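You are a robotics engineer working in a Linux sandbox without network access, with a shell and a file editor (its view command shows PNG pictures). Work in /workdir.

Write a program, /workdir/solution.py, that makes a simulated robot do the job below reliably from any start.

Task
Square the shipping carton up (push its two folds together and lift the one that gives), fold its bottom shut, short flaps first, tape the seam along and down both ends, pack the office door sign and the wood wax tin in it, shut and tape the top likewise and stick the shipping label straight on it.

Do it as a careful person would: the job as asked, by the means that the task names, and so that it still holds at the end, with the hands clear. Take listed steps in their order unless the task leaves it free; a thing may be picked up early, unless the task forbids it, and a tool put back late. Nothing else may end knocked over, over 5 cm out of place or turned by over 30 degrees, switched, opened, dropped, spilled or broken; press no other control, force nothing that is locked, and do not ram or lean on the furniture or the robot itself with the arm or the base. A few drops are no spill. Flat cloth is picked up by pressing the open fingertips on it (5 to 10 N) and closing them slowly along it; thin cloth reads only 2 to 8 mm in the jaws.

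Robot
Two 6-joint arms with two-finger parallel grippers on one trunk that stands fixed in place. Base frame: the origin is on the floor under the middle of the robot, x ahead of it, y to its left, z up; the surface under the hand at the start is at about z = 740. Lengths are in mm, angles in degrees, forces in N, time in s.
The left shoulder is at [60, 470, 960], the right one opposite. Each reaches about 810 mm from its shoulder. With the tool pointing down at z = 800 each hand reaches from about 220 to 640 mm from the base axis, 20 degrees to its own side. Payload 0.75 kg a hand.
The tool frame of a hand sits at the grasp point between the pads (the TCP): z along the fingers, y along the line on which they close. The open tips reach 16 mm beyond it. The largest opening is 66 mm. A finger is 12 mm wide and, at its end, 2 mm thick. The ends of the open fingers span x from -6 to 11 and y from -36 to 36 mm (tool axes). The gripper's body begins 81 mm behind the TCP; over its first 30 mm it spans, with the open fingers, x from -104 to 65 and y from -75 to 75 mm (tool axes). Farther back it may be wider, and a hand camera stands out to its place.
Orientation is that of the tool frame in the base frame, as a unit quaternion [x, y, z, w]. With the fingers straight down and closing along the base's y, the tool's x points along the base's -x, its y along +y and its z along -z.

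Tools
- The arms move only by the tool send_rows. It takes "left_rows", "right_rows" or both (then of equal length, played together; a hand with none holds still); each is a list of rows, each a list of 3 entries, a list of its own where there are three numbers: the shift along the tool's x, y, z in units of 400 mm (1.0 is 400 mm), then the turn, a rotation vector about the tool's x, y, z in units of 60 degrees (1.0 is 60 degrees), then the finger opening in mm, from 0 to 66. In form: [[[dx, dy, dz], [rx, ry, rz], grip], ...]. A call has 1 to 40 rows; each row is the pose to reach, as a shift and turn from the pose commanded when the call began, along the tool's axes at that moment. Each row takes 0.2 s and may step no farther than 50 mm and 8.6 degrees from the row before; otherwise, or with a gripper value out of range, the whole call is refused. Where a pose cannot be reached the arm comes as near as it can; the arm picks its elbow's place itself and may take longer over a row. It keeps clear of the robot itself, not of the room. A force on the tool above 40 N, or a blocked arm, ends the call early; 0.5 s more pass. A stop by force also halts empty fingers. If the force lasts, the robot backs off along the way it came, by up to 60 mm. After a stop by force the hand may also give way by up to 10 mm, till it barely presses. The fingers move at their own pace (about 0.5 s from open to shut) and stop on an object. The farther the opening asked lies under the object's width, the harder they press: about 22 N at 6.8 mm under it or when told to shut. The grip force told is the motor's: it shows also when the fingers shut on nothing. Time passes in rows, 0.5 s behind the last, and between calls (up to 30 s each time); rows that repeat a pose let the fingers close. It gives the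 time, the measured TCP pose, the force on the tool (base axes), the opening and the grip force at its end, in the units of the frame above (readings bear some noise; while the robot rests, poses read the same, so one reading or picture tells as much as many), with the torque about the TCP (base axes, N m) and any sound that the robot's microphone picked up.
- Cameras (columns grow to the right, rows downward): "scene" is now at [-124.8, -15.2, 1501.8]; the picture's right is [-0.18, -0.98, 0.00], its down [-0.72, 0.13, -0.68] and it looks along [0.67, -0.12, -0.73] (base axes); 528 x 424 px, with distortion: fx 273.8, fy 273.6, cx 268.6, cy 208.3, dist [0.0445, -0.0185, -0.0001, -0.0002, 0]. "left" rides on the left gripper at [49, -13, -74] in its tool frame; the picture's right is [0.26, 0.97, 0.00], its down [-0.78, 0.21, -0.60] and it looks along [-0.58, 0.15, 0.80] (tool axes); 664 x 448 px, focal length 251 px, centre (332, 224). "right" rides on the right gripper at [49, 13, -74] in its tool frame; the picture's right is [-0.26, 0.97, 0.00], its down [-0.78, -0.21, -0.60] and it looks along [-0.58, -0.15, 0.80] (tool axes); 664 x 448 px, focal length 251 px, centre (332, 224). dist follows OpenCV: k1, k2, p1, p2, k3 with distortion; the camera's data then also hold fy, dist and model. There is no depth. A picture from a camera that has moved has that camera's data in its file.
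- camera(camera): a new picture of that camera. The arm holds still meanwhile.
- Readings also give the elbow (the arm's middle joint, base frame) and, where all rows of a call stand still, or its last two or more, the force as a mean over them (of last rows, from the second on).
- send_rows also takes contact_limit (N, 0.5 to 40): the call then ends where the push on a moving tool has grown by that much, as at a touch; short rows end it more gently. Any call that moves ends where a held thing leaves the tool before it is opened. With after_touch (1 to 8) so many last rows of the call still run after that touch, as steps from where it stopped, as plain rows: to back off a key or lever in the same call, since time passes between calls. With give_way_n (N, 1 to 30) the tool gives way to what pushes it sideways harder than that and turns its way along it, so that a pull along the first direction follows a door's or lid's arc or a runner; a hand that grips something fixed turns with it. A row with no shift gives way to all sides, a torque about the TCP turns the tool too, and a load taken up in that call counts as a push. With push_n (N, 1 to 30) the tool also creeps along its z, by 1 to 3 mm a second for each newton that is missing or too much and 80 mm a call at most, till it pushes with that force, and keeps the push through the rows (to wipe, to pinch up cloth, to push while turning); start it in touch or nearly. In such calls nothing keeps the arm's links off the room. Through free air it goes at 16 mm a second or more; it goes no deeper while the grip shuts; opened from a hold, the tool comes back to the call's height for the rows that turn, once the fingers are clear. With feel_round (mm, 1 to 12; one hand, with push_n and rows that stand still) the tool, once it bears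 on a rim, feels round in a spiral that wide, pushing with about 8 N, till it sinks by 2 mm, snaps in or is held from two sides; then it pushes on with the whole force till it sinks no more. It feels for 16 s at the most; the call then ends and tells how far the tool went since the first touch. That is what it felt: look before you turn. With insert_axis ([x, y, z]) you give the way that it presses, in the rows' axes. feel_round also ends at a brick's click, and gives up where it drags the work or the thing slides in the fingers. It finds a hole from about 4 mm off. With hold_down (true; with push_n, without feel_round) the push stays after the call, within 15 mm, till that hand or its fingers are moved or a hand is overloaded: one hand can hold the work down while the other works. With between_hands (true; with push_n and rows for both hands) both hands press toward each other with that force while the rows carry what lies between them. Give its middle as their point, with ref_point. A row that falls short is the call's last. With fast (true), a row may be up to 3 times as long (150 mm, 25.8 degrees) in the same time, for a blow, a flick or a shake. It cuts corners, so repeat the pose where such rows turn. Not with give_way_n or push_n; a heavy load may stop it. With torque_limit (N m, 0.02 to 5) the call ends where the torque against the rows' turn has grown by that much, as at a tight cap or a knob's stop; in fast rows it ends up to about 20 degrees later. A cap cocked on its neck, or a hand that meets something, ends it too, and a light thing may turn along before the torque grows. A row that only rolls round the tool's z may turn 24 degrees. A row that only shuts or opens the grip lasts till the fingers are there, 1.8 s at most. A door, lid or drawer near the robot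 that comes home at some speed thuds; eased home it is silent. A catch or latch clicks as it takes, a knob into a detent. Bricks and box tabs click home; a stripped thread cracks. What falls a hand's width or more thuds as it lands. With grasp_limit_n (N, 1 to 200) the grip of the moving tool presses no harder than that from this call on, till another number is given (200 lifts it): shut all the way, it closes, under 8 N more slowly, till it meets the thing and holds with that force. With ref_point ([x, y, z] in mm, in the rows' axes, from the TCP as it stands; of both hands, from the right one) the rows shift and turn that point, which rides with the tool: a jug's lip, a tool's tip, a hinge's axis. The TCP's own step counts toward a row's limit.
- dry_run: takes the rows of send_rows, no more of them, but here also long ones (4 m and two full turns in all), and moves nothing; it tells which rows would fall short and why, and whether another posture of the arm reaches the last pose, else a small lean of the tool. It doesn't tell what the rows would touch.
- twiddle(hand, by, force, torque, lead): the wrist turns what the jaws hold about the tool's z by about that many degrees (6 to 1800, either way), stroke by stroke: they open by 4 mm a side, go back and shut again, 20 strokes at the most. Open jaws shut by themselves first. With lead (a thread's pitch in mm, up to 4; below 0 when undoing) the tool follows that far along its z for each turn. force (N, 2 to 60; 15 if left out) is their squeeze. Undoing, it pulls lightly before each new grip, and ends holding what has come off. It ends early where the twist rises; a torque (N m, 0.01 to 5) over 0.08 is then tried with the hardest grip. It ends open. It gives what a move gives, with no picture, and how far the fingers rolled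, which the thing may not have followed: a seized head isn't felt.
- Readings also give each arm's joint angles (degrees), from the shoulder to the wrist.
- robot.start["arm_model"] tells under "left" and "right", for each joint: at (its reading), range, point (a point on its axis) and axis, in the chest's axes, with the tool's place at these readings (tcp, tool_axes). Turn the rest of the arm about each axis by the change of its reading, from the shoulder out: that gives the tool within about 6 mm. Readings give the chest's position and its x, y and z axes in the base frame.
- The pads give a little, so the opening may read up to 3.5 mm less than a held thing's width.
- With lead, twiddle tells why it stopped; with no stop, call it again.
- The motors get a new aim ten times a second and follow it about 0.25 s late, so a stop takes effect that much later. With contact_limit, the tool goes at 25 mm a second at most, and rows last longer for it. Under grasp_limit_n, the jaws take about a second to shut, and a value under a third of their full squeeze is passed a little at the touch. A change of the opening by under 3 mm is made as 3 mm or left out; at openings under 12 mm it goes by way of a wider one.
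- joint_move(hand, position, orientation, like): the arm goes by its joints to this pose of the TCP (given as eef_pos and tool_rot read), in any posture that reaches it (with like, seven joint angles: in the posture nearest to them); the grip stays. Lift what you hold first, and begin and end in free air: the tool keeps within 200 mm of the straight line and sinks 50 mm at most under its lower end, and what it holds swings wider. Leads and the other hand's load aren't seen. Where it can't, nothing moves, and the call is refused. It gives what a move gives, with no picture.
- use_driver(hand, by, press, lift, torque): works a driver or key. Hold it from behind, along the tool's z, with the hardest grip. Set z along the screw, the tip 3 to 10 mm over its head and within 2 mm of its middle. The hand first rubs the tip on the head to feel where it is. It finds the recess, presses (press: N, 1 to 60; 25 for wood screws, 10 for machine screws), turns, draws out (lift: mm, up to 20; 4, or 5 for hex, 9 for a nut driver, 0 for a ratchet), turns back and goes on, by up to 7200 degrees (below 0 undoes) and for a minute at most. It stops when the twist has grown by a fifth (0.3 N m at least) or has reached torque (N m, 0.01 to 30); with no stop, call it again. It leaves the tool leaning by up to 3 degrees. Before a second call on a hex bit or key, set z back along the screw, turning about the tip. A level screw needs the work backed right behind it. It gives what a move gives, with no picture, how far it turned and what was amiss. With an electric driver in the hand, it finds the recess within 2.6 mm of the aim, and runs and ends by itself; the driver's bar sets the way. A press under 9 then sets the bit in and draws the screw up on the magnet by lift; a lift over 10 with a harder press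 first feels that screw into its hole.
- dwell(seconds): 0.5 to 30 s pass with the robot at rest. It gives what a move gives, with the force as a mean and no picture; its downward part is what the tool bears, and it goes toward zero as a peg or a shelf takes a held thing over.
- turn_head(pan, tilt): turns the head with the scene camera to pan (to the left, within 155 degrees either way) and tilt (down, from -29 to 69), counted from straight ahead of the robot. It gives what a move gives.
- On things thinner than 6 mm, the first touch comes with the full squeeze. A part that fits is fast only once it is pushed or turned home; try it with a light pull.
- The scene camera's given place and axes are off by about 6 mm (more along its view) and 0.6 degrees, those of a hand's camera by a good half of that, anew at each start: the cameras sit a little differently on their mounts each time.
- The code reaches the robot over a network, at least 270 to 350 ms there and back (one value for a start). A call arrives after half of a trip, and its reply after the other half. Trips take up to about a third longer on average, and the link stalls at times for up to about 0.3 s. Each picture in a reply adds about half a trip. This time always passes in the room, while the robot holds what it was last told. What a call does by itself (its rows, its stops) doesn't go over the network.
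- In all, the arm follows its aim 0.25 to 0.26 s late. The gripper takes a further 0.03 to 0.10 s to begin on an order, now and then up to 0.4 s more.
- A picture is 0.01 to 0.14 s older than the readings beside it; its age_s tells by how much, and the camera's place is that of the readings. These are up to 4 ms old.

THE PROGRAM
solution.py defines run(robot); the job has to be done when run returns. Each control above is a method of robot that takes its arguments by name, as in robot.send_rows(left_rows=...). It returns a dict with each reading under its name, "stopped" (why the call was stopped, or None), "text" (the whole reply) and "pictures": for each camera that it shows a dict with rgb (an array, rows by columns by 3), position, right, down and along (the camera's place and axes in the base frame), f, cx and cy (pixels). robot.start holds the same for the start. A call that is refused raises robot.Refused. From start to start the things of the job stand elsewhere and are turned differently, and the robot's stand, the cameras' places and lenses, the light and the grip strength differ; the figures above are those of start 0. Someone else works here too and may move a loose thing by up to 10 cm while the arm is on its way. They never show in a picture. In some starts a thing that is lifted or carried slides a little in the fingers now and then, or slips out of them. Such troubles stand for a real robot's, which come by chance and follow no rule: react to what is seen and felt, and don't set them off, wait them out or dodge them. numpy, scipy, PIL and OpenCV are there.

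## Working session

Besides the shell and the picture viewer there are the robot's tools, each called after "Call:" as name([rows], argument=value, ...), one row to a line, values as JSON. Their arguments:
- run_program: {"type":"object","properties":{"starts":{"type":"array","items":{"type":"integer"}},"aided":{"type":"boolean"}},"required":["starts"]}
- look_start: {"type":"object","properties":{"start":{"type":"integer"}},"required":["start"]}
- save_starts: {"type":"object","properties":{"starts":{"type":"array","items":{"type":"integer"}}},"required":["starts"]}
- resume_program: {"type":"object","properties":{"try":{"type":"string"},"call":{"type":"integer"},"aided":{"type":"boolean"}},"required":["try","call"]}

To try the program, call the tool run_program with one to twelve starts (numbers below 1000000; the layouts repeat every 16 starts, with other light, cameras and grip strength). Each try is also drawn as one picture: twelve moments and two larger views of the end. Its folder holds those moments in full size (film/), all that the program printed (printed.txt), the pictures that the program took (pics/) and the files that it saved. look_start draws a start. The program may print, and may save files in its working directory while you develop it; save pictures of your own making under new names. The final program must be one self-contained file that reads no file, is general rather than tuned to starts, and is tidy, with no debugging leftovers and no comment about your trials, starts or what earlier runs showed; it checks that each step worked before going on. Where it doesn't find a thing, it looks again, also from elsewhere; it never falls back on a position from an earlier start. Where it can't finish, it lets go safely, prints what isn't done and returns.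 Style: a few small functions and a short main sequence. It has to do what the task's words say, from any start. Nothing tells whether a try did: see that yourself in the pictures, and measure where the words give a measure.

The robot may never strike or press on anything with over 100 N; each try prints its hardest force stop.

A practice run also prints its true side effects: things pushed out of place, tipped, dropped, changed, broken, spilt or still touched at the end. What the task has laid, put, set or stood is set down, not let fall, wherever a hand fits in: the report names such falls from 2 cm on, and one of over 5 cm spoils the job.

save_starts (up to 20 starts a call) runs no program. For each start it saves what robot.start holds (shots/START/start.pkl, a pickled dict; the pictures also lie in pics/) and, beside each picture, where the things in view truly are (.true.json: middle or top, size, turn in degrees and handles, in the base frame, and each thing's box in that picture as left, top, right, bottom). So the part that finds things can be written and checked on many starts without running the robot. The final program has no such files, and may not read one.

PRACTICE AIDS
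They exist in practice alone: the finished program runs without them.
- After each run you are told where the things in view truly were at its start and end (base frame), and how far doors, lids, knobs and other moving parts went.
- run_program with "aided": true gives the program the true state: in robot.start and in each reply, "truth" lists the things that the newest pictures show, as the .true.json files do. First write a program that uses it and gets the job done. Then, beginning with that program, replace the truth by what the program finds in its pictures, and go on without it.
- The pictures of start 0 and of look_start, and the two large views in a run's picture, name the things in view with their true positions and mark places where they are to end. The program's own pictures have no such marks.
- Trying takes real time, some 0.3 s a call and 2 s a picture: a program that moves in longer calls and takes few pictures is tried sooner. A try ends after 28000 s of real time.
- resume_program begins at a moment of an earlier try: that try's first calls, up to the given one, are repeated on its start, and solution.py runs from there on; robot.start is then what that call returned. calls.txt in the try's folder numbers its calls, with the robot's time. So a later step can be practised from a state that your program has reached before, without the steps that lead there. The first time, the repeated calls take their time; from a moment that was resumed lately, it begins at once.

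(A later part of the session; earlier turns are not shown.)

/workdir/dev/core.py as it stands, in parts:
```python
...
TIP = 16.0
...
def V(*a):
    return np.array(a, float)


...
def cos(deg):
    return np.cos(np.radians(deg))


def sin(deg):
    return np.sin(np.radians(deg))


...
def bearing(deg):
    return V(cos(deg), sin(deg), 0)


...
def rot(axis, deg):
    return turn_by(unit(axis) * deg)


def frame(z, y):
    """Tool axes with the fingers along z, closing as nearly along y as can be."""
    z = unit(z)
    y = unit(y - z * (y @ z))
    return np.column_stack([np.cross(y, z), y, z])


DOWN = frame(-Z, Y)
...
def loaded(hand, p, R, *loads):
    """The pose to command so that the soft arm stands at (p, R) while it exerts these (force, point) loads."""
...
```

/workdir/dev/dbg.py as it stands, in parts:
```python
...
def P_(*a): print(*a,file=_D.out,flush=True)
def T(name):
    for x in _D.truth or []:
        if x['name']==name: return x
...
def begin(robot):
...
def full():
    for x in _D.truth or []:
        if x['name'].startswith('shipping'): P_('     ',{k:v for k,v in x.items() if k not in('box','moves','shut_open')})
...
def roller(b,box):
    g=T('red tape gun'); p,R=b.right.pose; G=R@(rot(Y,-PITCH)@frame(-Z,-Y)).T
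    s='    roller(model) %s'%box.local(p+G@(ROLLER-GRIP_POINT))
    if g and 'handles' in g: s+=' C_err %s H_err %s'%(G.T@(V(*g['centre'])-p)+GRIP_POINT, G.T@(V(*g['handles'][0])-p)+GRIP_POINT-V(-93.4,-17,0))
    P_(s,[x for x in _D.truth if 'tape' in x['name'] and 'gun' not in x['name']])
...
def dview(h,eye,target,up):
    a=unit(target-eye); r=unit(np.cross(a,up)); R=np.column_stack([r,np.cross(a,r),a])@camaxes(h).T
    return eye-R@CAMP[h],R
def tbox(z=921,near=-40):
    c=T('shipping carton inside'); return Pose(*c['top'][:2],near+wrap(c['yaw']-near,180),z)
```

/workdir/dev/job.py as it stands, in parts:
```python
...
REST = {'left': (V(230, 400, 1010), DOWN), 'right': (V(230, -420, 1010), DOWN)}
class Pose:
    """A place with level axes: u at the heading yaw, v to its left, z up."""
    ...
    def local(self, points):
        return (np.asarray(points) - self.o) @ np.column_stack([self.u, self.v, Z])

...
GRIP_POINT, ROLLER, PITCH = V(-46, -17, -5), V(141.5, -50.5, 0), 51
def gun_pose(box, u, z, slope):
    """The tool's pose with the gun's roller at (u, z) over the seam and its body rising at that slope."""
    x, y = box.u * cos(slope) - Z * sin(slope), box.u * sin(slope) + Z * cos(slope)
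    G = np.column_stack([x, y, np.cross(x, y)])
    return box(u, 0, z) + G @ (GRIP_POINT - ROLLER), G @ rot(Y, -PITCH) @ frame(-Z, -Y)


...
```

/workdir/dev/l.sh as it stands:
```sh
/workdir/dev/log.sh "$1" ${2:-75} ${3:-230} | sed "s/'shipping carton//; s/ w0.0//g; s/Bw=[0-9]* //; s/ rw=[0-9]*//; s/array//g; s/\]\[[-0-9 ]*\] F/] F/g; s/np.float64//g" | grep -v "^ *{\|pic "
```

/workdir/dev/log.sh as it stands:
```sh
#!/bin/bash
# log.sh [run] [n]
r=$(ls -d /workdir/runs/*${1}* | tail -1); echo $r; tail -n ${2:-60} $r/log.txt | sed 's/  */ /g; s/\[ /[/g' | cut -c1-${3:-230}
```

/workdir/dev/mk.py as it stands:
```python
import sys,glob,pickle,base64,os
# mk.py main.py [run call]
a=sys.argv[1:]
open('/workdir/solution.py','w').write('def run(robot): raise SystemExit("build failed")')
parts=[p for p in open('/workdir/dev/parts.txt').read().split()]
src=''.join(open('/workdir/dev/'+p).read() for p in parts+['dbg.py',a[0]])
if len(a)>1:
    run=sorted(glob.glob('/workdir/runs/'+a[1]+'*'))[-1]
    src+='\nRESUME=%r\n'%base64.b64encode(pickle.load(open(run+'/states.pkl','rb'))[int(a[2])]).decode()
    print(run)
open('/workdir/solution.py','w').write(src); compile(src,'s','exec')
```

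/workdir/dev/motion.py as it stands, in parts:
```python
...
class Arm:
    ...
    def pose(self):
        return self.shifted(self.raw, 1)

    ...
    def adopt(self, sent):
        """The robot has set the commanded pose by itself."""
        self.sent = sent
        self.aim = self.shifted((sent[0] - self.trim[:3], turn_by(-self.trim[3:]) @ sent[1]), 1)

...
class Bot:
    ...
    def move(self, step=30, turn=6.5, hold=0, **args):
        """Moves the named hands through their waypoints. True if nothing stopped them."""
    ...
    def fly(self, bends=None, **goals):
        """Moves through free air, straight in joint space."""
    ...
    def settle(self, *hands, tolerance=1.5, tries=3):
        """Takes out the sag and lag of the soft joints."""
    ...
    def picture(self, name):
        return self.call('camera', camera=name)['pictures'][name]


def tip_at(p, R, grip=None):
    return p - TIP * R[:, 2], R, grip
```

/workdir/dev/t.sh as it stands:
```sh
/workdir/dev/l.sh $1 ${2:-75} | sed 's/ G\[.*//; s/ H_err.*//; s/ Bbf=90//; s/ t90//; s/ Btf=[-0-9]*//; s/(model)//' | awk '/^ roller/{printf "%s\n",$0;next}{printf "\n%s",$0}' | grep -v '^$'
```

```bash
cd /workdir; ZM=.36 CX=330 CY=-50 CZ=920 python3 dev/show.py - 1: 3 0.75; dev/t.sh 043
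```

```text
/workdir/runs/043_start9 2
/workdir/runs/043_start9
[334. -73. 921.] -35.0
[-45.1 -23.6 -3.8]
#183 365s R[576 -240 987] e[-3 -3 -20] F[-7 -2 -4] w22.0 Bbf=88 C[378, -11, 866] y145 roller [151.1 -3.6 -57.3] C_err [-0.4 -0.5 -1.1]
#185 368s R[550 -219 977] e[15 -27 -30] F[11 -3 -3] w23.2 Bbf=88 C[377, -12, 866] y145 roller [111.2 -1.6 -59.6] C_err [-1.8 3.3 0.1]
 ! heard: rip
#186 372s R[534 -207 1040] e[18 -26 -36] F[6 -5 -7] w23.2 Bbf=88 C[375, -14, 866] y144 roller [107.4 -1.7 -13.8] C_err [-2.2 3.4 0.3]
 ! heard: rip
#187 376s R[459 -155 1084] e[10 -8 -25] F[6 1 -3] w23.2 Bbf=88 C[375, -14, 866] y144 roller [103.5 -12.3 -19.3] C_err [-1.5 2.7 -0.4]
 ! heard: rip, rip
#188 380s R[394 -111 1091] e[30 -22 -23] F[9 -2 -3] w25.5 Bbf=88 C[367, -22, 866] y139 roller [85.5 -16.5 -17.3] C_err [-2.2 6.6 -0.5]
#189 383s L[303 78 963] e[1 -1 -11] F[1 -4 0] w66.1 Bbf=60 C[381, 74, 866] y125
[318. 31. 921.] -56.0
 ! heard: snap
#191 386s L[309 85 963] e[9 3 2] F[-2 0 0] STOP row 10 (left hand): the held thing left the tool; the commanded Bbf=52 C[392, 101, 866] y136
```

View /tmp/m.png

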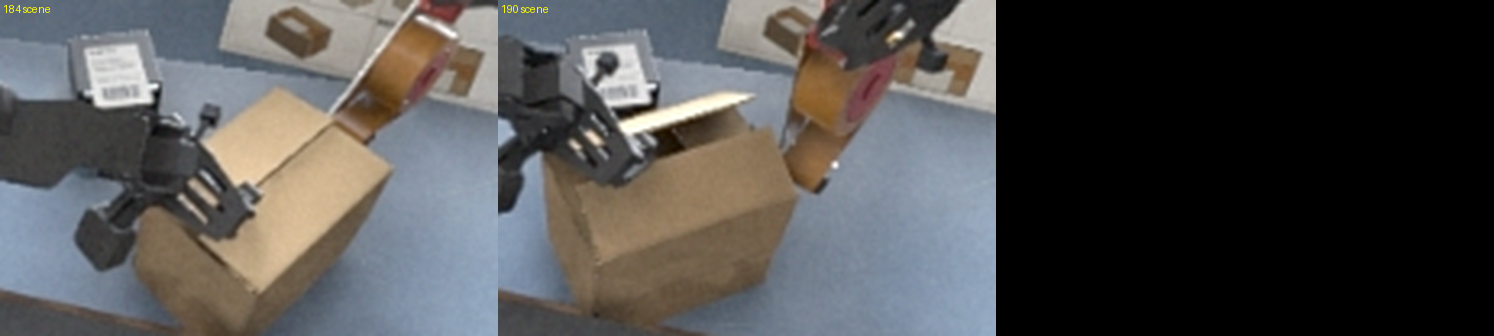

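```bash
cd /workdir; cat > dev/m2.py <<'EOF'
def run(robot):
    global GRIP_POINT
    b=begin(robot); b.picture('scene'); box=tbox(); P_(box.o,box.yaw); L=b.left; R=b.right
    R.offsets=R.offsets+V(.07,-.27,.2,.43,1.15,0); R.trim[:]=0; R.adopt(R.sent)
    GRIP_POINT=-(rot(Y,-PITCH)@frame(-Z,-Y))@V(31.33,-23.57,32.68)
    bias=np.zeros(3)
    def at(u,z,s,fu=0,fz=0):
        p,Q=gun_pose(box,u,z,s); r=box(u,0,z); p2,Q2=loaded('right',p,Q,(box.u*fu+Z*fz,r),(Z*5,p+(r-p)*.42))
        return p2+box(*bias)-box.o,Q2
    def where():
        p,Q=R.pose; return box.local(p+Q@(rot(Y,-PITCH)@frame(-Z,-Y)).T@(ROLLER-GRIP_POINT))
    def go(*st,fix=(0,.7,0),**k):
        b.move(right=[at(*s) for s in st],**{'step':6,'turn':3,**k}); roller(b,box)
        bias[:]-=(where()-V(st[-1][0],0,st[-1][1]))*V(*fix); return where()
    F=7
    go((155,-48,135),step=20,turn=6,fix=(.5,.8,.8))
    go((122,-48,135,-F),hold=1,fix=(0,.7,.5))
    w=go((122,-4,130,-F))
    for z in range(14,60,8):
        if go((120,z,118,-F))[0]<w[0]-8: break
    bias[2]*=.5
    go((104,12,100,0,-F))
    go((40,12,80,0,-F))
    b.move(left=[(L.aim[0]+Z*40,),(L.aim[0]+Z*60-box.u*40+box.v*100,),],step=20); b.picture('scene'); box=tbox(); P_(box.o,box.yaw)
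    Q=frame(-Z*cos(45)+bearing(-100)*sin(45),-bearing(-10))
    b.fly(left=tip_at(box(0,62,50),Q,0)); b.move(left=tip_at(box(0,54,14),Q)); b.settle('left',tolerance=3,tries=1)
    b.move(left=loaded('left',*tip_at(box(0,54,-3),Q)[:2],(-Z*14,box(0,54,0))),step=6)
    P_('left tip',box.local(L.pose[0]+TIP*L.pose[1][:,2]))
    go((-40,12,70,0,-F)); w=go((-100,12,55,0,-F))
    for u in range(-118,-165,-8):
        if go((u,12,42,0,-F))[2]<w[2]-9: break
    go((-122,-2,30,F)); go((-122,-55,28,F))
    go((-160,-55,28),(-160,60,35),(0,100,60),(100,150,90),step=20,turn=6); b.picture('scene')
    b.move(left=(L.aim[0]+Z*70,)); b.fly(right=(V(400,-450,1100),R.aim[1]))
    b.fly(left=(*dview('left',box(-230,0,130),box(-110,0,-10),-Z),66)); b.picture('left')
    b.fly(left=(V(330,200,1100),DOWN)); b.fly(left=(V(380,-30,1080),rot(Y,-35)@rot(Z,-50)@DOWN)); b.picture('left')
EOF
python3 dev/mk.py m2.py 035 181
```

```text
/workdir/runs/035_start9
```

Call:
resume_program(try="035_start9", call=181, aided=true)

```text
start 9: the program crashed; ended at 421 s after 22 calls; force stops 0; side effects: order box front bottom is still touched; order gun is still touched; picture: runs/044_start9/film.png
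truly, at the start (base frame, mm): shipping carton middle [415.0, -100.0, 742.0], turned -73.0 degrees; office door sign middle [335.0, 72.0, 752.0], turned 10.0 degrees; shipping carton inside top [373.0, -113.0, 818.0], turned -73.0 degrees; wood wax tin middle [390.0, 204.0, 753.0], turned 66.0 degrees; shipping label middle [545.0, 128.0, 815.0], turned -69.0 degrees; shipping carton left bottom flap middle [324.0, -92.0, 748.0], turned to 0.0 degrees (shut 90.0, open 0.0); shipping carton front bottom flap middle [330.0, -126.0, 742.0], turned to 0.0 degrees (shut 90.0, open 0.0); shipping carton left wall middle [405.0, -67.0, 748.0], turned to 2.0 degrees (shut 90.0, open 0.0); shipping carton back bottom flap middle [374.0, -270.0, 751.0], turned to 0.0 degrees (shut 90.0, open 0.0); shipping carton back wall middle [459.0, -244.0, 751.0], turned to 178.0 degrees (shut 90.0, open 0.0); shipping carton left top flap middle [486.0, -42.0, 748.0], turned to 0.0 degrees (shut 90.0, open 0.0); shipping carton front top flap middle [500.0, -74.0, 742.0], turned to 0.0 degrees (shut 90.0, open 0.0); shipping carton back top flap middle [544.0, -218.0, 751.0], turned to 0.0 degrees (shut 90.0, open 0.0); label feeder middle [569.0, 138.0, 777.0], turned -69.0 degrees; red tape gun middle [476.0, -457.0, 769.0], turned 11.0 degrees
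truly, at the end (base frame, mm): shipping carton middle [379.0, -8.0, 866.0], turned 145.0 degrees; office door sign middle [333.0, 308.0, 752.0], turned 0.0 degrees; shipping carton inside top [334.0, -71.0, 911.0], turned 145.0 degrees; wood wax tin middle [440.0, 142.0, 753.0], turned 62.0 degrees; shipping label middle [545.0, 128.0, 815.0], turned -69.0 degrees; shipping carton front bottom flap middle [357.0, -40.0, 917.0], turned to 90.3 degrees (shut 90.0, open 0.0); red tape gun middle [158.0, 54.0, 970.0], turned -38.0 degrees; shipping carton right bottom flap middle [271.0, -28.0, 913.0], turned to 90.2 degrees (shut 90.0, open 0.0); shipping carton back bottom flap middle [308.0, -100.0, 917.0], turned to 90.2 degrees (shut 90.0, open 0.0); shipping carton right wall middle [241.0, -6.0, 866.0], turned to 88.0 degrees (shut 90.0, open 0.0); shipping carton back wall middle [286.0, -131.0, 866.0], turned to 92.0 degrees (shut 90.0, open 0.0); shipping carton right top flap middle [241.0, -6.0, 782.0], turned to -0.0 degrees (shut 90.0, open 0.0); shipping carton back top flap middle [285.0, -133.0, 778.0], turned to -2.6 degrees (shut 90.0, open 0.0); label feeder middle [569.0, 138.0, 777.0], turned -69.0 degrees
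truly, parts that move: shipping carton left bottom flap turns from 90 (shut) to 0 (open) degrees: 0 at the start, 0 to 94.8 on the way, 94.8 at the end; shipping carton front bottom flap turns from 90 (shut) to 0 (open) degrees: 0 at the start, 0 to 90.3 on the way, 90.3 at the end; shipping carton left wall turns from 90 (shut) to 0 (open) degrees: 2 at the start, 2 to 2 on the way, 2 at the end; shipping carton back bottom flap turns from 90 (shut) to 0 (open) degrees: 0 at the start, 0 to 90.3 on the way, 90.2 at the end; shipping carton back wall turns from 90 (shut) to 0 (open) degrees: 178 at the start, 91.7 to 178 on the way, 92 at the end; shipping carton left top flap turns from 90 (shut) to 0 (open) degrees: 0 at the start, 0 to 0 on the way, 0 at the end; shipping carton front top flap turns from 90 (shut) to 0 (open) degrees: 0 at the start, 0 to 0 on the way, 0 at the end; shipping carton back top flap turns from 90 (shut) to 0 (open) degrees: 0 at the start, -2.6 to 2.8 on the way, -2.6 at the end
Traceback (most recent call last):
  File "solution.py", line 677, in run
    go((-160,-55,28),(-160,60,35),(0,100,60),(100,150,90),step=20,turn=6); b.picture('scene')
    ~~^^^^^^^^^^^^^^^^^^^^^^^^^^^^^^^^^^^^^^^^^^^^^^^^^^^^^^^^^^^^^^^^^^^
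  File "solution.py", line 657, in go
    b.move(right=[at(*s) for s in st],**{'step':6,'turn':3,**k}); roller(b,box)
    ~~~~~~^^^^^^^^^^^^^^^^^^^^^^^^^^^^^^^^^^^^^^^^^^^^^^^^^^^^^^
  File "solution.py", line 242, in move
    if not self.play({h: d[:n] for h, d in dense.items()}, args):
           ~~~~~~~~~^^^^^^^^^^^^^^^^^^^^^^^^^^^^^^^^^^^^^^^^^^^^
  File "solution.py", line 584, in play
    r=_play(self,dense,options); _mark()
  File "solution.py", line 248, in play
    sent = {h: [self.arms[h].sent] + [self.arms[h].command(p, R) for p, R, _ in d] for h, d in dense.items()}
                                      ~~~~~~~~~~~~~~~~~~~~^^^^^^
  File "solution.py", line 172, in command
    p, R = self.shifted((p, R), -1)
           ~~~~~~~~~~~~^^^^^^^^^^^^
  File "solution.py", line 164, in shifted
    raise Trouble('the %s hand cannot reach %s' % (self.hand, pose[0].round()))
<run_path>.Trouble: the right hand cannot reach [  93.  101. 1115.]
```

```bash
cd /workdir; ZM=.36 CX=330 CY=-50 CZ=920 python3 dev/show.py - 1: 4 0.6; dev/t.sh 044
```

```text
/workdir/runs/044_start9 1
/workdir/runs/044_start9
[334. -73. 921.] -35.0
#183 365s R[584 -245 976] e[-3 -2 -20] F[-6 -2 -4] w22.0 Bbf=88 C[378, -11, 866] y145 roller [151.1 -3.5 -55.5] C_err [-0.6 0.1 -0.6]
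#184 368s R[564 -227 971] e[14 -25 -31] F[10 -3 -4] w22.0 Bbf=88 C[378, -12, 866] y145 roller [119.8 0.8 -54. ] C_err [-1.7 0.6 -0.9]
 ! heard: rip, rip
#185 371s R[555 -218 1025] e[15 -22 -37] F[5 -4 -7] w22.4 Bbf=88 C[377, -12, 866] y145 roller [115.1 1.4 -10.6] C_err [-2. 1.7 -0.8]
#186 374s R[527 -195 1079] e[14 -15 -28] F[9 1 -1] w22.4 Bbf=89 C[376, -14, 866] y144 roller [104.6 4.4 15.6] C_err [-1.5 2. -0.5]
 ! heard: rip
#187 376s R[472 -164 1104] e[1 3 -9] F[4 2 5] w22.4 C[376, -14, 866] y144 roller [102.9 -2.9 5. ] C_err [1.6 -2.8 -0.9]
 ! heard: rip, rip, rip
#188 382s R[370 -91 1118] e[5 -1 -4] F[2 1 5] w22.0 C[376, -14, 866] y144 roller [46.4 -1. 8.4] C_err [0.2 -2.3 0.3]
 ! heard: rip
#189 384s L[303 80 960] e[1 1 -13] F[1 -3 0] w66.1 C[376, -10, 866] y145
[332. -73. 921.] -35.0
#191 388s L[320 65 950] e[-3 4 -11] F[-3 3 0] C[376, -10, 866] y145
#192 392s L[336 35 947] e[-3 3 -11] F[-2 2 -1] C[376, -10, 866] y145
#193 396s L[359 -1 964] e[-3 2 -11] F[-4 4 0] C[376, -10, 866] y145
#194 398s L[366 -10 970] e[-4 1 -12] F[-2 1 -1] C[376, -10, 866] y145
#195 399s L[370 -14 941] e[5 3 -5] F[1 -1 1] C[376, -10, 866] y145
#196 400s L[364 -17 939] e[-1 1 -8] F[0 0 -1] C[376, -10, 866] y145
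#197 403s L[361 -15 922] e[2 -6 22] F[-1 3 16] C[376, -11, 866] y145
left tip [-4.6 54.4 -10.4]
 ! heard: rip, rip
#198 408s R[277 -29 1114] e[6 -4 -4] F[0 -4 3] w22.0 C[377, -9, 866] y145 roller [-31.6 -3.1 8.6] C_err [-1.7 -1.3 0.4]
 ! heard: rip, rip, rip, rip
#199 412s R[191 35 1096] e[6 -3 -6] F[1 -4 1] w22.0 C[378, -8, 866] y145 roller [-91.5 0.2 7.6] C_err [-2. 0.3 0.7]
#200 415s R[146 66 1071] e[6 -2 -7] F[2 -5 2] w22.0 C[378, -8, 866] y145 roller [-112. 0.1 5.3] C_err [-1.8 1.5 0.4]
#201 416s R[132 73 1060] e[-2 0 -19] F[2 -6 -5] w22.0 C[378, -8, 866] y145 roller [-128.7 -5.3 -7.4] C_err [-0.4 -0. 0.9]
 ! heard: rip
#202 418s R[125 88 1030] e[-18 3 -21] F[-2 -5 -6] w23.9 C[379, -8, 866] y145 roller [-110. 4.7 -2.2] C_err [3.2 -6.1 1.9]
 ! heard: rip
#203 421s R[120 88 975] e[-17 2 -16] F[-4 1 -3] w23.6 C[379, -8, 866] y145 roller [-109.4 2.1 -50.9] C_err [2.6 -6.8 2.3]
```

View /tmp/m.png

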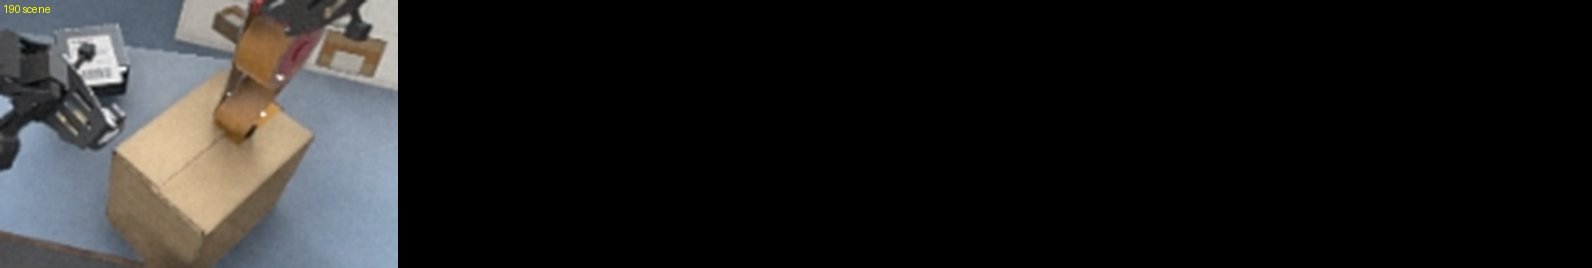

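```bash
cd /workdir; cat > dev/m2.py <<'EOF'
def run(robot):
    global GRIP_POINT
    b=begin(robot); box=Pose(334,-71,-35,921); L=b.left; R=b.right; GRIP_POINT=V(-45.1,-23.6,-3.8)
    b.move(right=[gun_pose(box,*s) for s in((-150,-55,28),(-160,-50,40),(-155,0,55),(-120,70,70))],step=15)
    b.move(left=(L.aim[0]+Z*80,))
    gun=Pose(476,-457,11); G=rot(Z,11)
    Q=G@rot(Y,-PITCH)@frame(-Z,-Y); p=gun(-45,-17,26)
    b.fly(right=(p+Z*280,rot(gun.v,-10)@Q)); b.picture('scene')
    b.move(right=(p+Z*70,Q)); b.move(right=(p+Z*8,rot(gun.v,18)@Q),step=8,turn=3); b.move(right=(p-Z*2,),step=5)
    b.move(right=(None,None,56),hold=2); b.move(right=(p+Z*120,)); P_(T('red tape gun'))
    b.fly(left=(*dview('left',box(-230,0,130),box(-110,0,-10),-Z),66)); b.picture('left')
    b.fly(left=(*REST['left'],66)); b.fly(right=(*dview('right',box(230,-120,110),box(110,0,-10),-Z),66)); b.picture('right'); b.fly(right=(*REST['right'],66)); b.picture('scene'); full()
EOF
python3 dev/mk.py m2.py 044 203
```

```text
/workdir/runs/044_start9
```

Call:
resume_program(try="044_start9", call=203, aided=true)

```text
start 9: the program ran to its end; ended at 483 s after 22 calls; force stops 0; side effects: none; picture: runs/045_start9/film.png
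truly, at the start (base frame, mm): shipping carton middle [415.0, -100.0, 742.0], turned -73.0 degrees; office door sign middle [335.0, 72.0, 752.0], turned 10.0 degrees; shipping carton inside top [373.0, -113.0, 818.0], turned -73.0 degrees; wood wax tin middle [390.0, 204.0, 753.0], turned 66.0 degrees; shipping label middle [545.0, 128.0, 815.0], turned -69.0 degrees; shipping carton left bottom flap middle [324.0, -92.0, 748.0], turned to 0.0 degrees (shut 90.0, open 0.0); shipping carton front bottom flap middle [330.0, -126.0, 742.0], turned to 0.0 degrees (shut 90.0, open 0.0); shipping carton left wall middle [405.0, -67.0, 748.0], turned to 2.0 degrees (shut 90.0, open 0.0); shipping carton back bottom flap middle [374.0, -270.0, 751.0], turned to 0.0 degrees (shut 90.0, open 0.0); shipping carton back wall middle [459.0, -244.0, 751.0], turned to 178.0 degrees (shut 90.0, open 0.0); shipping carton left top flap middle [486.0, -42.0, 748.0], turned to 0.0 degrees (shut 90.0, open 0.0); shipping carton front top flap middle [500.0, -74.0, 742.0], turned to 0.0 degrees (shut 90.0, open 0.0); shipping carton back top flap middle [544.0, -218.0, 751.0], turned to 0.0 degrees (shut 90.0, open 0.0); label feeder middle [569.0, 138.0, 777.0], turned -69.0 degrees; red tape gun middle [476.0, -457.0, 769.0], turned 11.0 degrees
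truly, at the end (base frame, mm): shipping carton middle [375.0, -1.0, 866.0], turned 146.0 degrees; office door sign middle [333.0, 308.0, 752.0], turned 0.0 degrees; shipping carton inside top [331.0, -65.0, 911.0], turned 146.0 degrees; wood wax tin middle [440.0, 142.0, 753.0], turned 62.0 degrees; shipping label middle [545.0, 128.0, 815.0], turned -69.0 degrees; shipping carton back wall middle [284.0, -125.0, 866.0], turned to 92.0 degrees (shut 90.0, open 0.0); shipping carton back bottom flap middle [305.0, -94.0, 917.0], turned to 90.2 degrees (shut 90.0, open 0.0); shipping carton back top flap middle [283.0, -127.0, 778.0], turned to -2.6 degrees (shut 90.0, open 0.0); red tape gun middle [517.0, -476.0, 769.0], turned 36.0 degrees; shipping carton right bottom flap middle [268.0, -23.0, 913.0], turned to 90.1 degrees (shut 90.0, open 0.0); shipping carton front bottom flap middle [353.0, -33.0, 917.0], turned to 90.3 degrees (shut 90.0, open 0.0); shipping carton right wall middle [237.0, 0.0, 866.0], turned to 88.0 degrees (shut 90.0, open 0.0)
truly, parts that move: shipping carton left bottom flap turns from 90 (shut) to 0 (open) degrees: 0 at the start, 0 to 94.8 on the way, 94.7 at the end; shipping carton front bottom flap turns from 90 (shut) to 0 (open) degrees: 0 at the start, 0 to 90.3 on the way, 90.3 at the end; shipping carton left wall turns from 90 (shut) to 0 (open) degrees: 2 at the start, 2 to 88 on the way, 88 at the end; shipping carton back bottom flap turns from 90 (shut) to 0 (open) degrees: 0 at the start, 0 to 90.3 on the way, 90.2 at the end; shipping carton back wall turns from 90 (shut) to 0 (open) degrees: 178 at the start, 91.7 to 178 on the way, 92 at the end; shipping carton left top flap turns from 90 (shut) to 0 (open) degrees: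 0 at the start, 0 to 9.1 on the way, 9.1 at the end; shipping carton front top flap turns from 90 (shut) to 0 (open) degrees: 0 at the start, 0 to 0.2 on the way, 0.2 at the end; shipping carton back top flap turns from 90 (shut) to 0 (open) degrees: 0 at the start, -2.6 to 2.8 on the way, -2.6 at the end
```

```bash
cd /workdir; ZM=.36 CX=330 CY=-50 CZ=920 python3 dev/show.py - - 4 0.6; dev/l.sh 045 | sed 's/Bbf.*t90 G/G/'
```

```text
/workdir/runs/045_start9 4
/workdir/runs/045_start9
#204 427s R[204 30 1143] e[-3 7 -33] F[0 1 -4] w22.0 G[231, 3, 1108] y-43 t87 fbf=90 lbf=95 rbf=90
#205 428s L[356 -7 961] e[-4 2 -19] F[-1 0 -2] G[230, 3, 1108] y-43 t88 fbf=90 lbf=95 rbf=90
 ! heard: snap
#206 433s R[381 -145 1072] e[-8 7 -24] F[1 3 -4] w22.0 G[358, -129, 1034] y121 t61 fbf=90 lbf=95 rbf=90
#207 437s R[451 -377 1050] e[-2 2 -18] F[4 1 -4] w22.8 G[475, -329, 1048] y50 t17 fbf=90 lbf=95 rbf=90
#208 439s R[434 -480 1031] e[-1 2 -15] F[4 -1 -4] w22.8 G[481, -452, 1041] y16 t7 fbf=90 lbf=95 rbf=90
 ! heard: thud
#210 442s R[433 -485 921] e[0 0 0] F[0 0 1] STOP row 5 (right hand): the held thing left the tool; the commanded Bbf=90 Btf=-3 C[375, -1, 866] y146 t90 fbf=90 rbf=90
#211 446s R[435 -484 776] e[-1 -2 2] F[-1 0 2] Bbf=90 Btf=-3 C[375, -1, 866] y146 t90 fbf=90 rbf=90
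#212 448s R[434 -485 766] e[-1 -2 2] F[-2 -1 2] Bbf=90 Btf=-3 C[375, -1, 866] y146 t90 fbf=90 rbf=90
#213 449s R[435 -483 765] e[0 -1 1] F[-2 0 2] w55.5 Bbf=90 Btf=-3 C[375, -1, 866] y146 t90 fbf=90 rbf=90
#214 451s R[432 -483 878] e[-3 -1 -8] F[-1 0 -2] w55.5 Bbf=90 Btf=-3 C[375, -1, 866] y146 t90 fbf=90 rbf=90
#215 457s L[226 12 955] e[2 0 -16] F[2 -5 0] w65.7 Bbf=90 Btf=-3 C[375, -1, 866] y146 t90 fbf=90 rbf=90
#216 460s L[194 29 966] e[3 -1 -15] F[2 -6 0] w65.7 Bbf=90 Btf=-3 C[375, -1, 866] y146 t90 fbf=90 rbf=90
#218 464s L[232 398 1007] e[2 -2 -3] F[1 -2 0] w65.7 Bbf=90 Btf=-3 C[375, -1, 866] y146 t90 rbf=90
#219 468s R[464 -387 914] e[-3 -3 -1] F[-3 0 0] w66.1 Bbf=90 Btf=-3 C[375, -1, 866] y146 t90 fbf=90 rbf=90
#220 472s R[463 -300 945] e[-1 -4 -2] F[-3 0 0] w66.1 Bbf=90 Btf=-3 C[375, -1, 866] y146 t90 fbf=90 rbf=90
#221 476s R[440 -235 974] e[-1 -4 -3] F[-3 -2 0] w66.1 Bbf=90 Btf=-3 C[375, -1, 866] y146 t90 fbf=90 rbf=90
#223 481s R[270 -391 1020] e[2 1 1] F[1 1 1] w66.1 Bbf=90 Btf=-3 C[375, -1, 866] y146 t90 fbf=90 lbf=95 ltf=9 lw=88 rbf=90
#224 483s R[232 -419 1010] e[2 1 0] F[2 1 0] w66.1 Bbf=90 Btf=-3 C[375, -1, 866] y146 t90 fbf=90 lbf=95 ltf=9 lw=88 rbf=90
```

View /tmp/m.png

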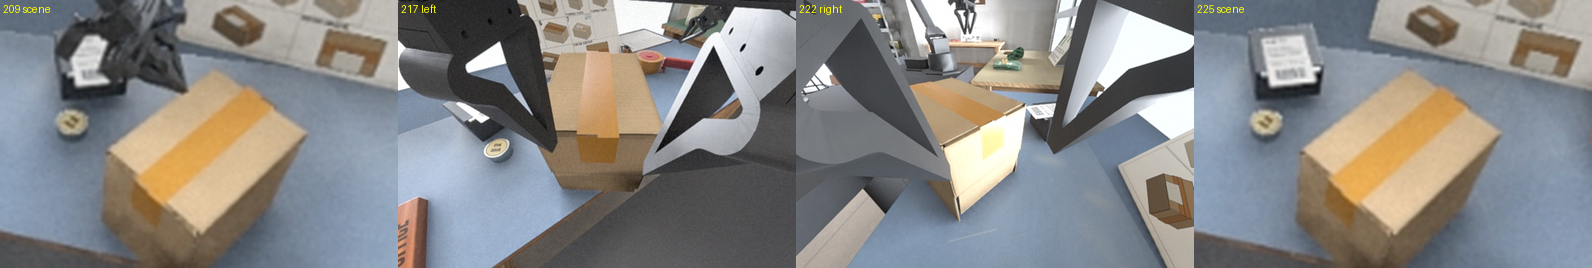

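```bash
cd /workdir; ls; ls dev; cat dev/core.py; cat dev/motion.py
```

```text
dev
pics
runs
shots
solution.py
start0
cal.py
cal2.py
core.py
dbg.py
e1.py
e2.py
e3.py
e4.py
e5.py
e6.py
e7.py
e8.py
fr.py
fr2.py
fr3.py
fr4.py
fr5.py
g1.py
job.py
l.sh
lay.py
lib0.py
lib1.py
log.sh
m1.py
m2.py
m3.py
mk.py
mont.py
motion.py
off.py
ov.py
parts.txt
show.py
t.sh
import cv2
import numpy as np
from scipy.ndimage import gaussian_filter1d, map_coordinates
from scipy.optimize import least_squares
from scipy.spatial.transform import Rotation

HANDS = ('left', 'right')
X, Y, Z = np.eye(3)
TABLE = 740.0
TIP = 16.0


class Trouble(Exception):
    """A step failed and the job can't go on."""


# ---------------------------------------------------------------- geometry

def V(*a):
    return np.array(a, float)


def norm(v):
    return float(np.linalg.norm(v))


def unit(v):
    return np.asarray(v, float) / norm(v)


def cos(deg):
    return np.cos(np.radians(deg))


def sin(deg):
    return np.sin(np.radians(deg))


def wrap(deg, period=360):
    return (deg + period / 2) % period - period / 2


def heading(v):
    return float(np.degrees(np.arctan2(v[1], v[0])))


def bearing(deg):
    return V(cos(deg), sin(deg), 0)


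def turn_by(vec):
    return cv2.Rodrigues(np.radians(np.asarray(vec, float)))[0]


def turn_of(R):
    return np.degrees(Rotation.from_matrix(R).as_rotvec())


def rot(axis, deg):
    return turn_by(unit(axis) * deg)


def frame(z, y):
    """Tool axes with the fingers along z, closing as nearly along y as can be."""
    z = unit(z)
    y = unit(y - z * (y @ z))
    return np.column_stack([np.cross(y, z), y, z])


DOWN = frame(-Z, Y)


# ---------------------------------------------------------------- arm model

SHOULDER = {'left': V(60, 470, 960), 'right': V(60, -470, 960)}
MIRROR = {'left': -1, 'right': 1}
FLANGE = frame(X, Y)
LOW, HIGH = V(-170, -100, 20, -172, -102, -172), V(170, 68.5, 170, 172, 123, 172)


def links(hand, q):
    """Elbow, wrist, TCP and tool axes at the joint angles q."""
    s = MIRROR[hand]
    waist = rot(Z, s * q[0])
    elbow = SHOULDER[hand] + waist @ rot(Y, q[1]) @ V(60, 0, 300)
    R = waist @ rot(Y, q[1] + q[2] - 90)
    wrist = elbow + 300 * R[:, 0]
    R = R @ rot(X, s * q[3]) @ rot(Y, q[4]) @ rot(X, s * q[5])
    return elbow, wrist, wrist + 200 * R[:, 0], R @ FLANGE


def forward(hand, q):
    return links(hand, q)[2:]


def inverse(hand, p, R, bend):
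    """Joint angles for a tool pose, with the wrist bent down (bend 1) or up (-1); None beyond reach."""
    s, w = MIRROR[hand], p - 200 * R[:, 2] - SHOULDER[hand]
    d, upper, kink = norm(w), np.hypot(60, 300), np.arctan2(60, 300)
    if not 20 < d < upper + 300:
        return None
    q0 = heading(w)
    q1 = np.degrees(np.arctan2(norm(w[:2]), w[2]) - np.arccos((upper ** 2 + d * d - 9e4) / (2 * upper * d)) - kink)
    q2 = 180 - np.degrees(np.arccos((upper ** 2 + 9e4 - d * d) / (600 * upper)) - kink)
    M = (rot(Z, q0) @ rot(Y, q1 + q2 - 90)).T @ R @ FLANGE.T
    a, b, c = np.degrees([np.arctan2(bend * M[1, 0], -bend * M[2, 0]), np.arccos(np.clip(M[0, 0], -1, 1)),
                          np.arctan2(bend * M[0, 1], bend * M[0, 2])])
    return V(s * q0, q1, q2, s * a, bend * b, s * c)


def ease(hand, poses, bend=1):
    """How far (degrees, or twice as many mm) a path stays from the arm's limits and from a straight wrist."""
    least, last = 99.0, None
    for p, R, *_ in poses:
        q = inverse(hand, p, R, bend)
        spare = (602 - norm(p - 200 * R[:, 2] - SHOULDER[hand])) / 2
        if q is None:
            return min(spare, -1)
        if last is not None and np.abs(q - last).max() > 170:
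            return -50
        least, last = min(least, spare, (q - LOW).min(), (HIGH - q).min(), abs(q[4]) - 8), q
    return least


STIFFNESS = V(1.5, 4.5, 3.5, 1.0, 2.5, 0.2)


def loaded(hand, p, R, *loads):
    """The pose to command so that the soft arm stands at (p, R) while it exerts these (force, point) loads."""
    q = inverse(hand, p, R, 1)
    if q is None:
        return p, R
    torque = np.zeros(6)
    for k, nudge in enumerate(np.eye(6) * .1):
        p2, R2 = forward(hand, q + nudge)
        torque[k] = sum(force @ (p2 + R2 @ R.T @ (point - p) - point) for force, point in loads) / np.radians(100)
    return forward(hand, q + torque / STIFFNESS)


# ---------------------------------------------------------------- motion

class Arm:
    """One arm. Poses are true ones: the calibrated joint offsets are taken out on the way to the motors."""

    def __init__(self, hand, reading):
        self.hand = hand
        self.offsets = np.zeros(6)
        self.mount = np.zeros(6)
        self.read(reading)
        self.sent = self.raw
        self.aim = self.pose
        self.trim = np.zeros(6)
        self.grip = float(np.clip(self.width, 0, 66))

    def read(self, reading):
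        get = lambda name: reading[self.hand + '_' + name]
        self.raw = V(*get('eef_pos')), Rotation.from_quat(get('tool_rot')).as_matrix()
        self.q = np.delete(V(*get('joint angles')), 2)
        self.force, self.width, self.bend = V(*get('force')), get('width'), 1 if self.q[4] > 0 else -1

    def shifted(self, pose, sign):
        q = inverse(self.hand, *pose, self.bend)
        if q is None:
            raise Trouble('the %s hand cannot reach %s' % (self.hand, pose[0].round()))
        return forward(self.hand, q + sign * self.offsets)

    @property
    def pose(self):
        return self.shifted(self.raw, 1)

    def command(self, p, R):
        p, R = self.shifted((p, R), -1)
        return p + self.trim[:3], turn_by(self.trim[3:]) @ R

    def adopt(self, sent):
        """The robot has set the commanded pose by itself."""
        self.sent = sent
        self.aim = self.shifted((sent[0] - self.trim[:3], turn_by(-self.trim[3:]) @ sent[1]), 1)

    def miss(self):
        p, R = self.pose
        return np.r_[self.aim[0] - p, turn_of(self.aim[1] @ R.T)]

    def arc(self, p, R, grip=None):
        """Waypoints of a move that is straight in joint space."""
        q0, q1 = inverse(self.hand, *self.aim, self.bend), inverse(self.hand, p, R, self.bend)
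        if q1 is None:
            raise Trouble('the %s hand cannot reach %s' % (self.hand, p.round()))
        n = int(np.abs(q1 - q0).max() / 5) + 1
        return [(*forward(self.hand, q0 + (q1 - q0) * k / n), grip) for k in range(1, n + 1)]


def between(a, b, t):
    return a[0] + (b[0] - a[0]) * t, a[1] @ turn_by(turn_of(a[1].T @ b[1]) * t)


def row(base, pose, grip):
    return [list(base[1].T @ (pose[0] - base[0]) / 400), list(turn_of(base[1].T @ pose[1]) / 60), float(grip)]


class Bot:
    def __init__(self, robot):
        self.robot = robot
        self.reply = robot.start
        self.arms = {hand: Arm(hand, robot.start) for hand in HANDS}
        self.left, self.right = self.arms.values()

    def call(self, name, **args):
        self.reply = getattr(self.robot, name)(**args)
        if 'left_eef_pos' in self.reply:
            for arm in self.arms.values():
                arm.read(self.reply)
        return self.reply

    def sample(self, paths, step, turn):
        """Cuts waypoints (place[, axes[, opening]]; None keeps one) into rows that the hands play together."""
        now = {h: (*self.arms[h].aim, self.arms[h].grip) for h in paths}
        dense = {h: [] for h in paths}
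        for k in range(max(map(len, paths.values()))):
            goal = {}
            for h, path in paths.items():
                given = (*path[min(k, len(path) - 1)], None, None)
                goal[h] = tuple(old if new is None else new for old, new in zip(now[h], given))
            n = max(max(norm(goal[h][0] - now[h][0]) / step, norm(turn_of(now[h][1].T @ goal[h][1])) / turn)
                    for h in paths)
            n = max(1, int(np.ceil(n)))
            for h in paths:
                dense[h] += [(*between(now[h], goal[h], i / n), goal[h][2]) for i in range(1, n + 1)]
            now = goal
        return dense

    def move(self, step=30, turn=6.5, hold=0, **args):
        """Moves the named hands through their waypoints. True if nothing stopped them."""
        paths = {h: args.pop(h) for h in HANDS if h in args}
        dense = self.sample({h: p if isinstance(p, list) else [p] for h, p in paths.items()}, step, turn)
        dense = {h: d + d[-1:] * hold for h, d in dense.items()}
        while next(iter(dense.values())):
            n = min(40, len(next(iter(dense.values()))))
            for h, d in dense.items():
                wide = [k for k in range(1, n) if norm(turn_of(self.arms[h].aim[1].T @ d[k][1])) > 100]
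                n = min([n] + wide)
            if not self.play({h: d[:n] for h, d in dense.items()}, args):
                return False
            dense = {h: d[n:] for h, d in dense.items()}
        return True

    def play(self, dense, options):
        sent = {h: [self.arms[h].sent] + [self.arms[h].command(p, R) for p, R, _ in d] for h, d in dense.items()}
        rows = {h + '_rows': [row(s[0], pose, w[2]) for pose, w in zip(s[1:], dense[h])] for h, s in sent.items()}
        reply = self.call('send_rows', **rows, **options)
        stopped, short = reply['stopped'] or '', 'out of reach' in reply['text']
        for h, s in sent.items():
            arm = self.arms[h]
            arm.grip = dense[h][-1][2]
            if 'as far along' in stopped:
                k = int(stopped.split('row ')[1].split()[0])
                line = s[k][0] - s[k - 1][0]
                arm.adopt(between(s[k - 1], s[k], (arm.raw[0] - s[k - 1][0]) @ line / max(line @ line, 1e-6)))
            elif stopped or short:
                arm.adopt(arm.raw)
            else:
                arm.sent, arm.aim = s[-1], dense[h][-1][:2]
        return not (stopped or short)

    def fly(self, bends=None, **goals):
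        """Moves through free air, straight in joint space."""
        for h, goal in goals.items():
            bend = (bends or {}).get(h, 1)
            if bend != self.arms[h].bend:
                self.swing(h, *goal[:2], bend)
        paths = {h: self.arms[h].arc(*goal) for h, goal in goals.items()}
        if not self.move(step=40, **paths):
            raise Trouble('an arm was stopped on its way')

    def settle(self, *hands, tolerance=1.5, tries=3):
        """Takes out the sag and lag of the soft joints."""
        for _ in range(tries):
            off = [h for h in hands if norm(self.arms[h].miss() * V(1, 1, 1, 1.5, 1.5, 1.5)) > tolerance]
            if not off:
                return
            for h in off:
                self.arms[h].trim += np.clip(self.arms[h].miss() * V(1, 1, 1, .7, .7, .7), -V(9, 9, 9, 3, 3, 3), V(9, 9, 9, 3, 3, 3))
            self.move(**{h: self.arms[h].aim for h in off})

    def touch(self, hand, goal, force=6):
        """Moves toward the goal till something is felt. True if it was."""
        return not self.move(**{hand: goal}, contact_limit=force)

    def press(self, hand, way, force, rows=6):
        """Bears on what the hand touches with that force, and keeps the push."""
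        arm = self.arms[hand]
        p, load = arm.raw[0], arm.force
        self.move(**{hand: (None,)}, hold=rows, push_n=force, insert_axis=list(arm.sent[1].T @ way))
        crept = (arm.raw[0] - p) @ way - (arm.force - load) @ way / 3.5
        arm.adopt((arm.sent[0] + way * crept, arm.sent[1]))

    def swing(self, hand, p, R, bend):
        """Goes by the joints, which may bend the wrist the other way, and makes the commanded pose a known one."""
        arm = self.arms[hand]
        q = inverse(hand, p, R, bend) - arm.offsets
        arm.aim, arm.sent, arm.trim = (p, R), forward(hand, q), np.zeros(6)
        self.call('joint_move', hand=hand, position=list(arm.sent[0]), like=list(np.insert(q, 2, 0)),
                  orientation=list(Rotation.from_matrix(arm.sent[1]).as_quat()))

    def resync(self, hand):
        self.swing(hand, *self.arms[hand].aim, self.arms[hand].bend)

    def picture(self, name):
        return self.call('camera', camera=name)['pictures'][name]


def tip_at(p, R, grip=None):
    return p - TIP * R[:, 2], R, grip
```

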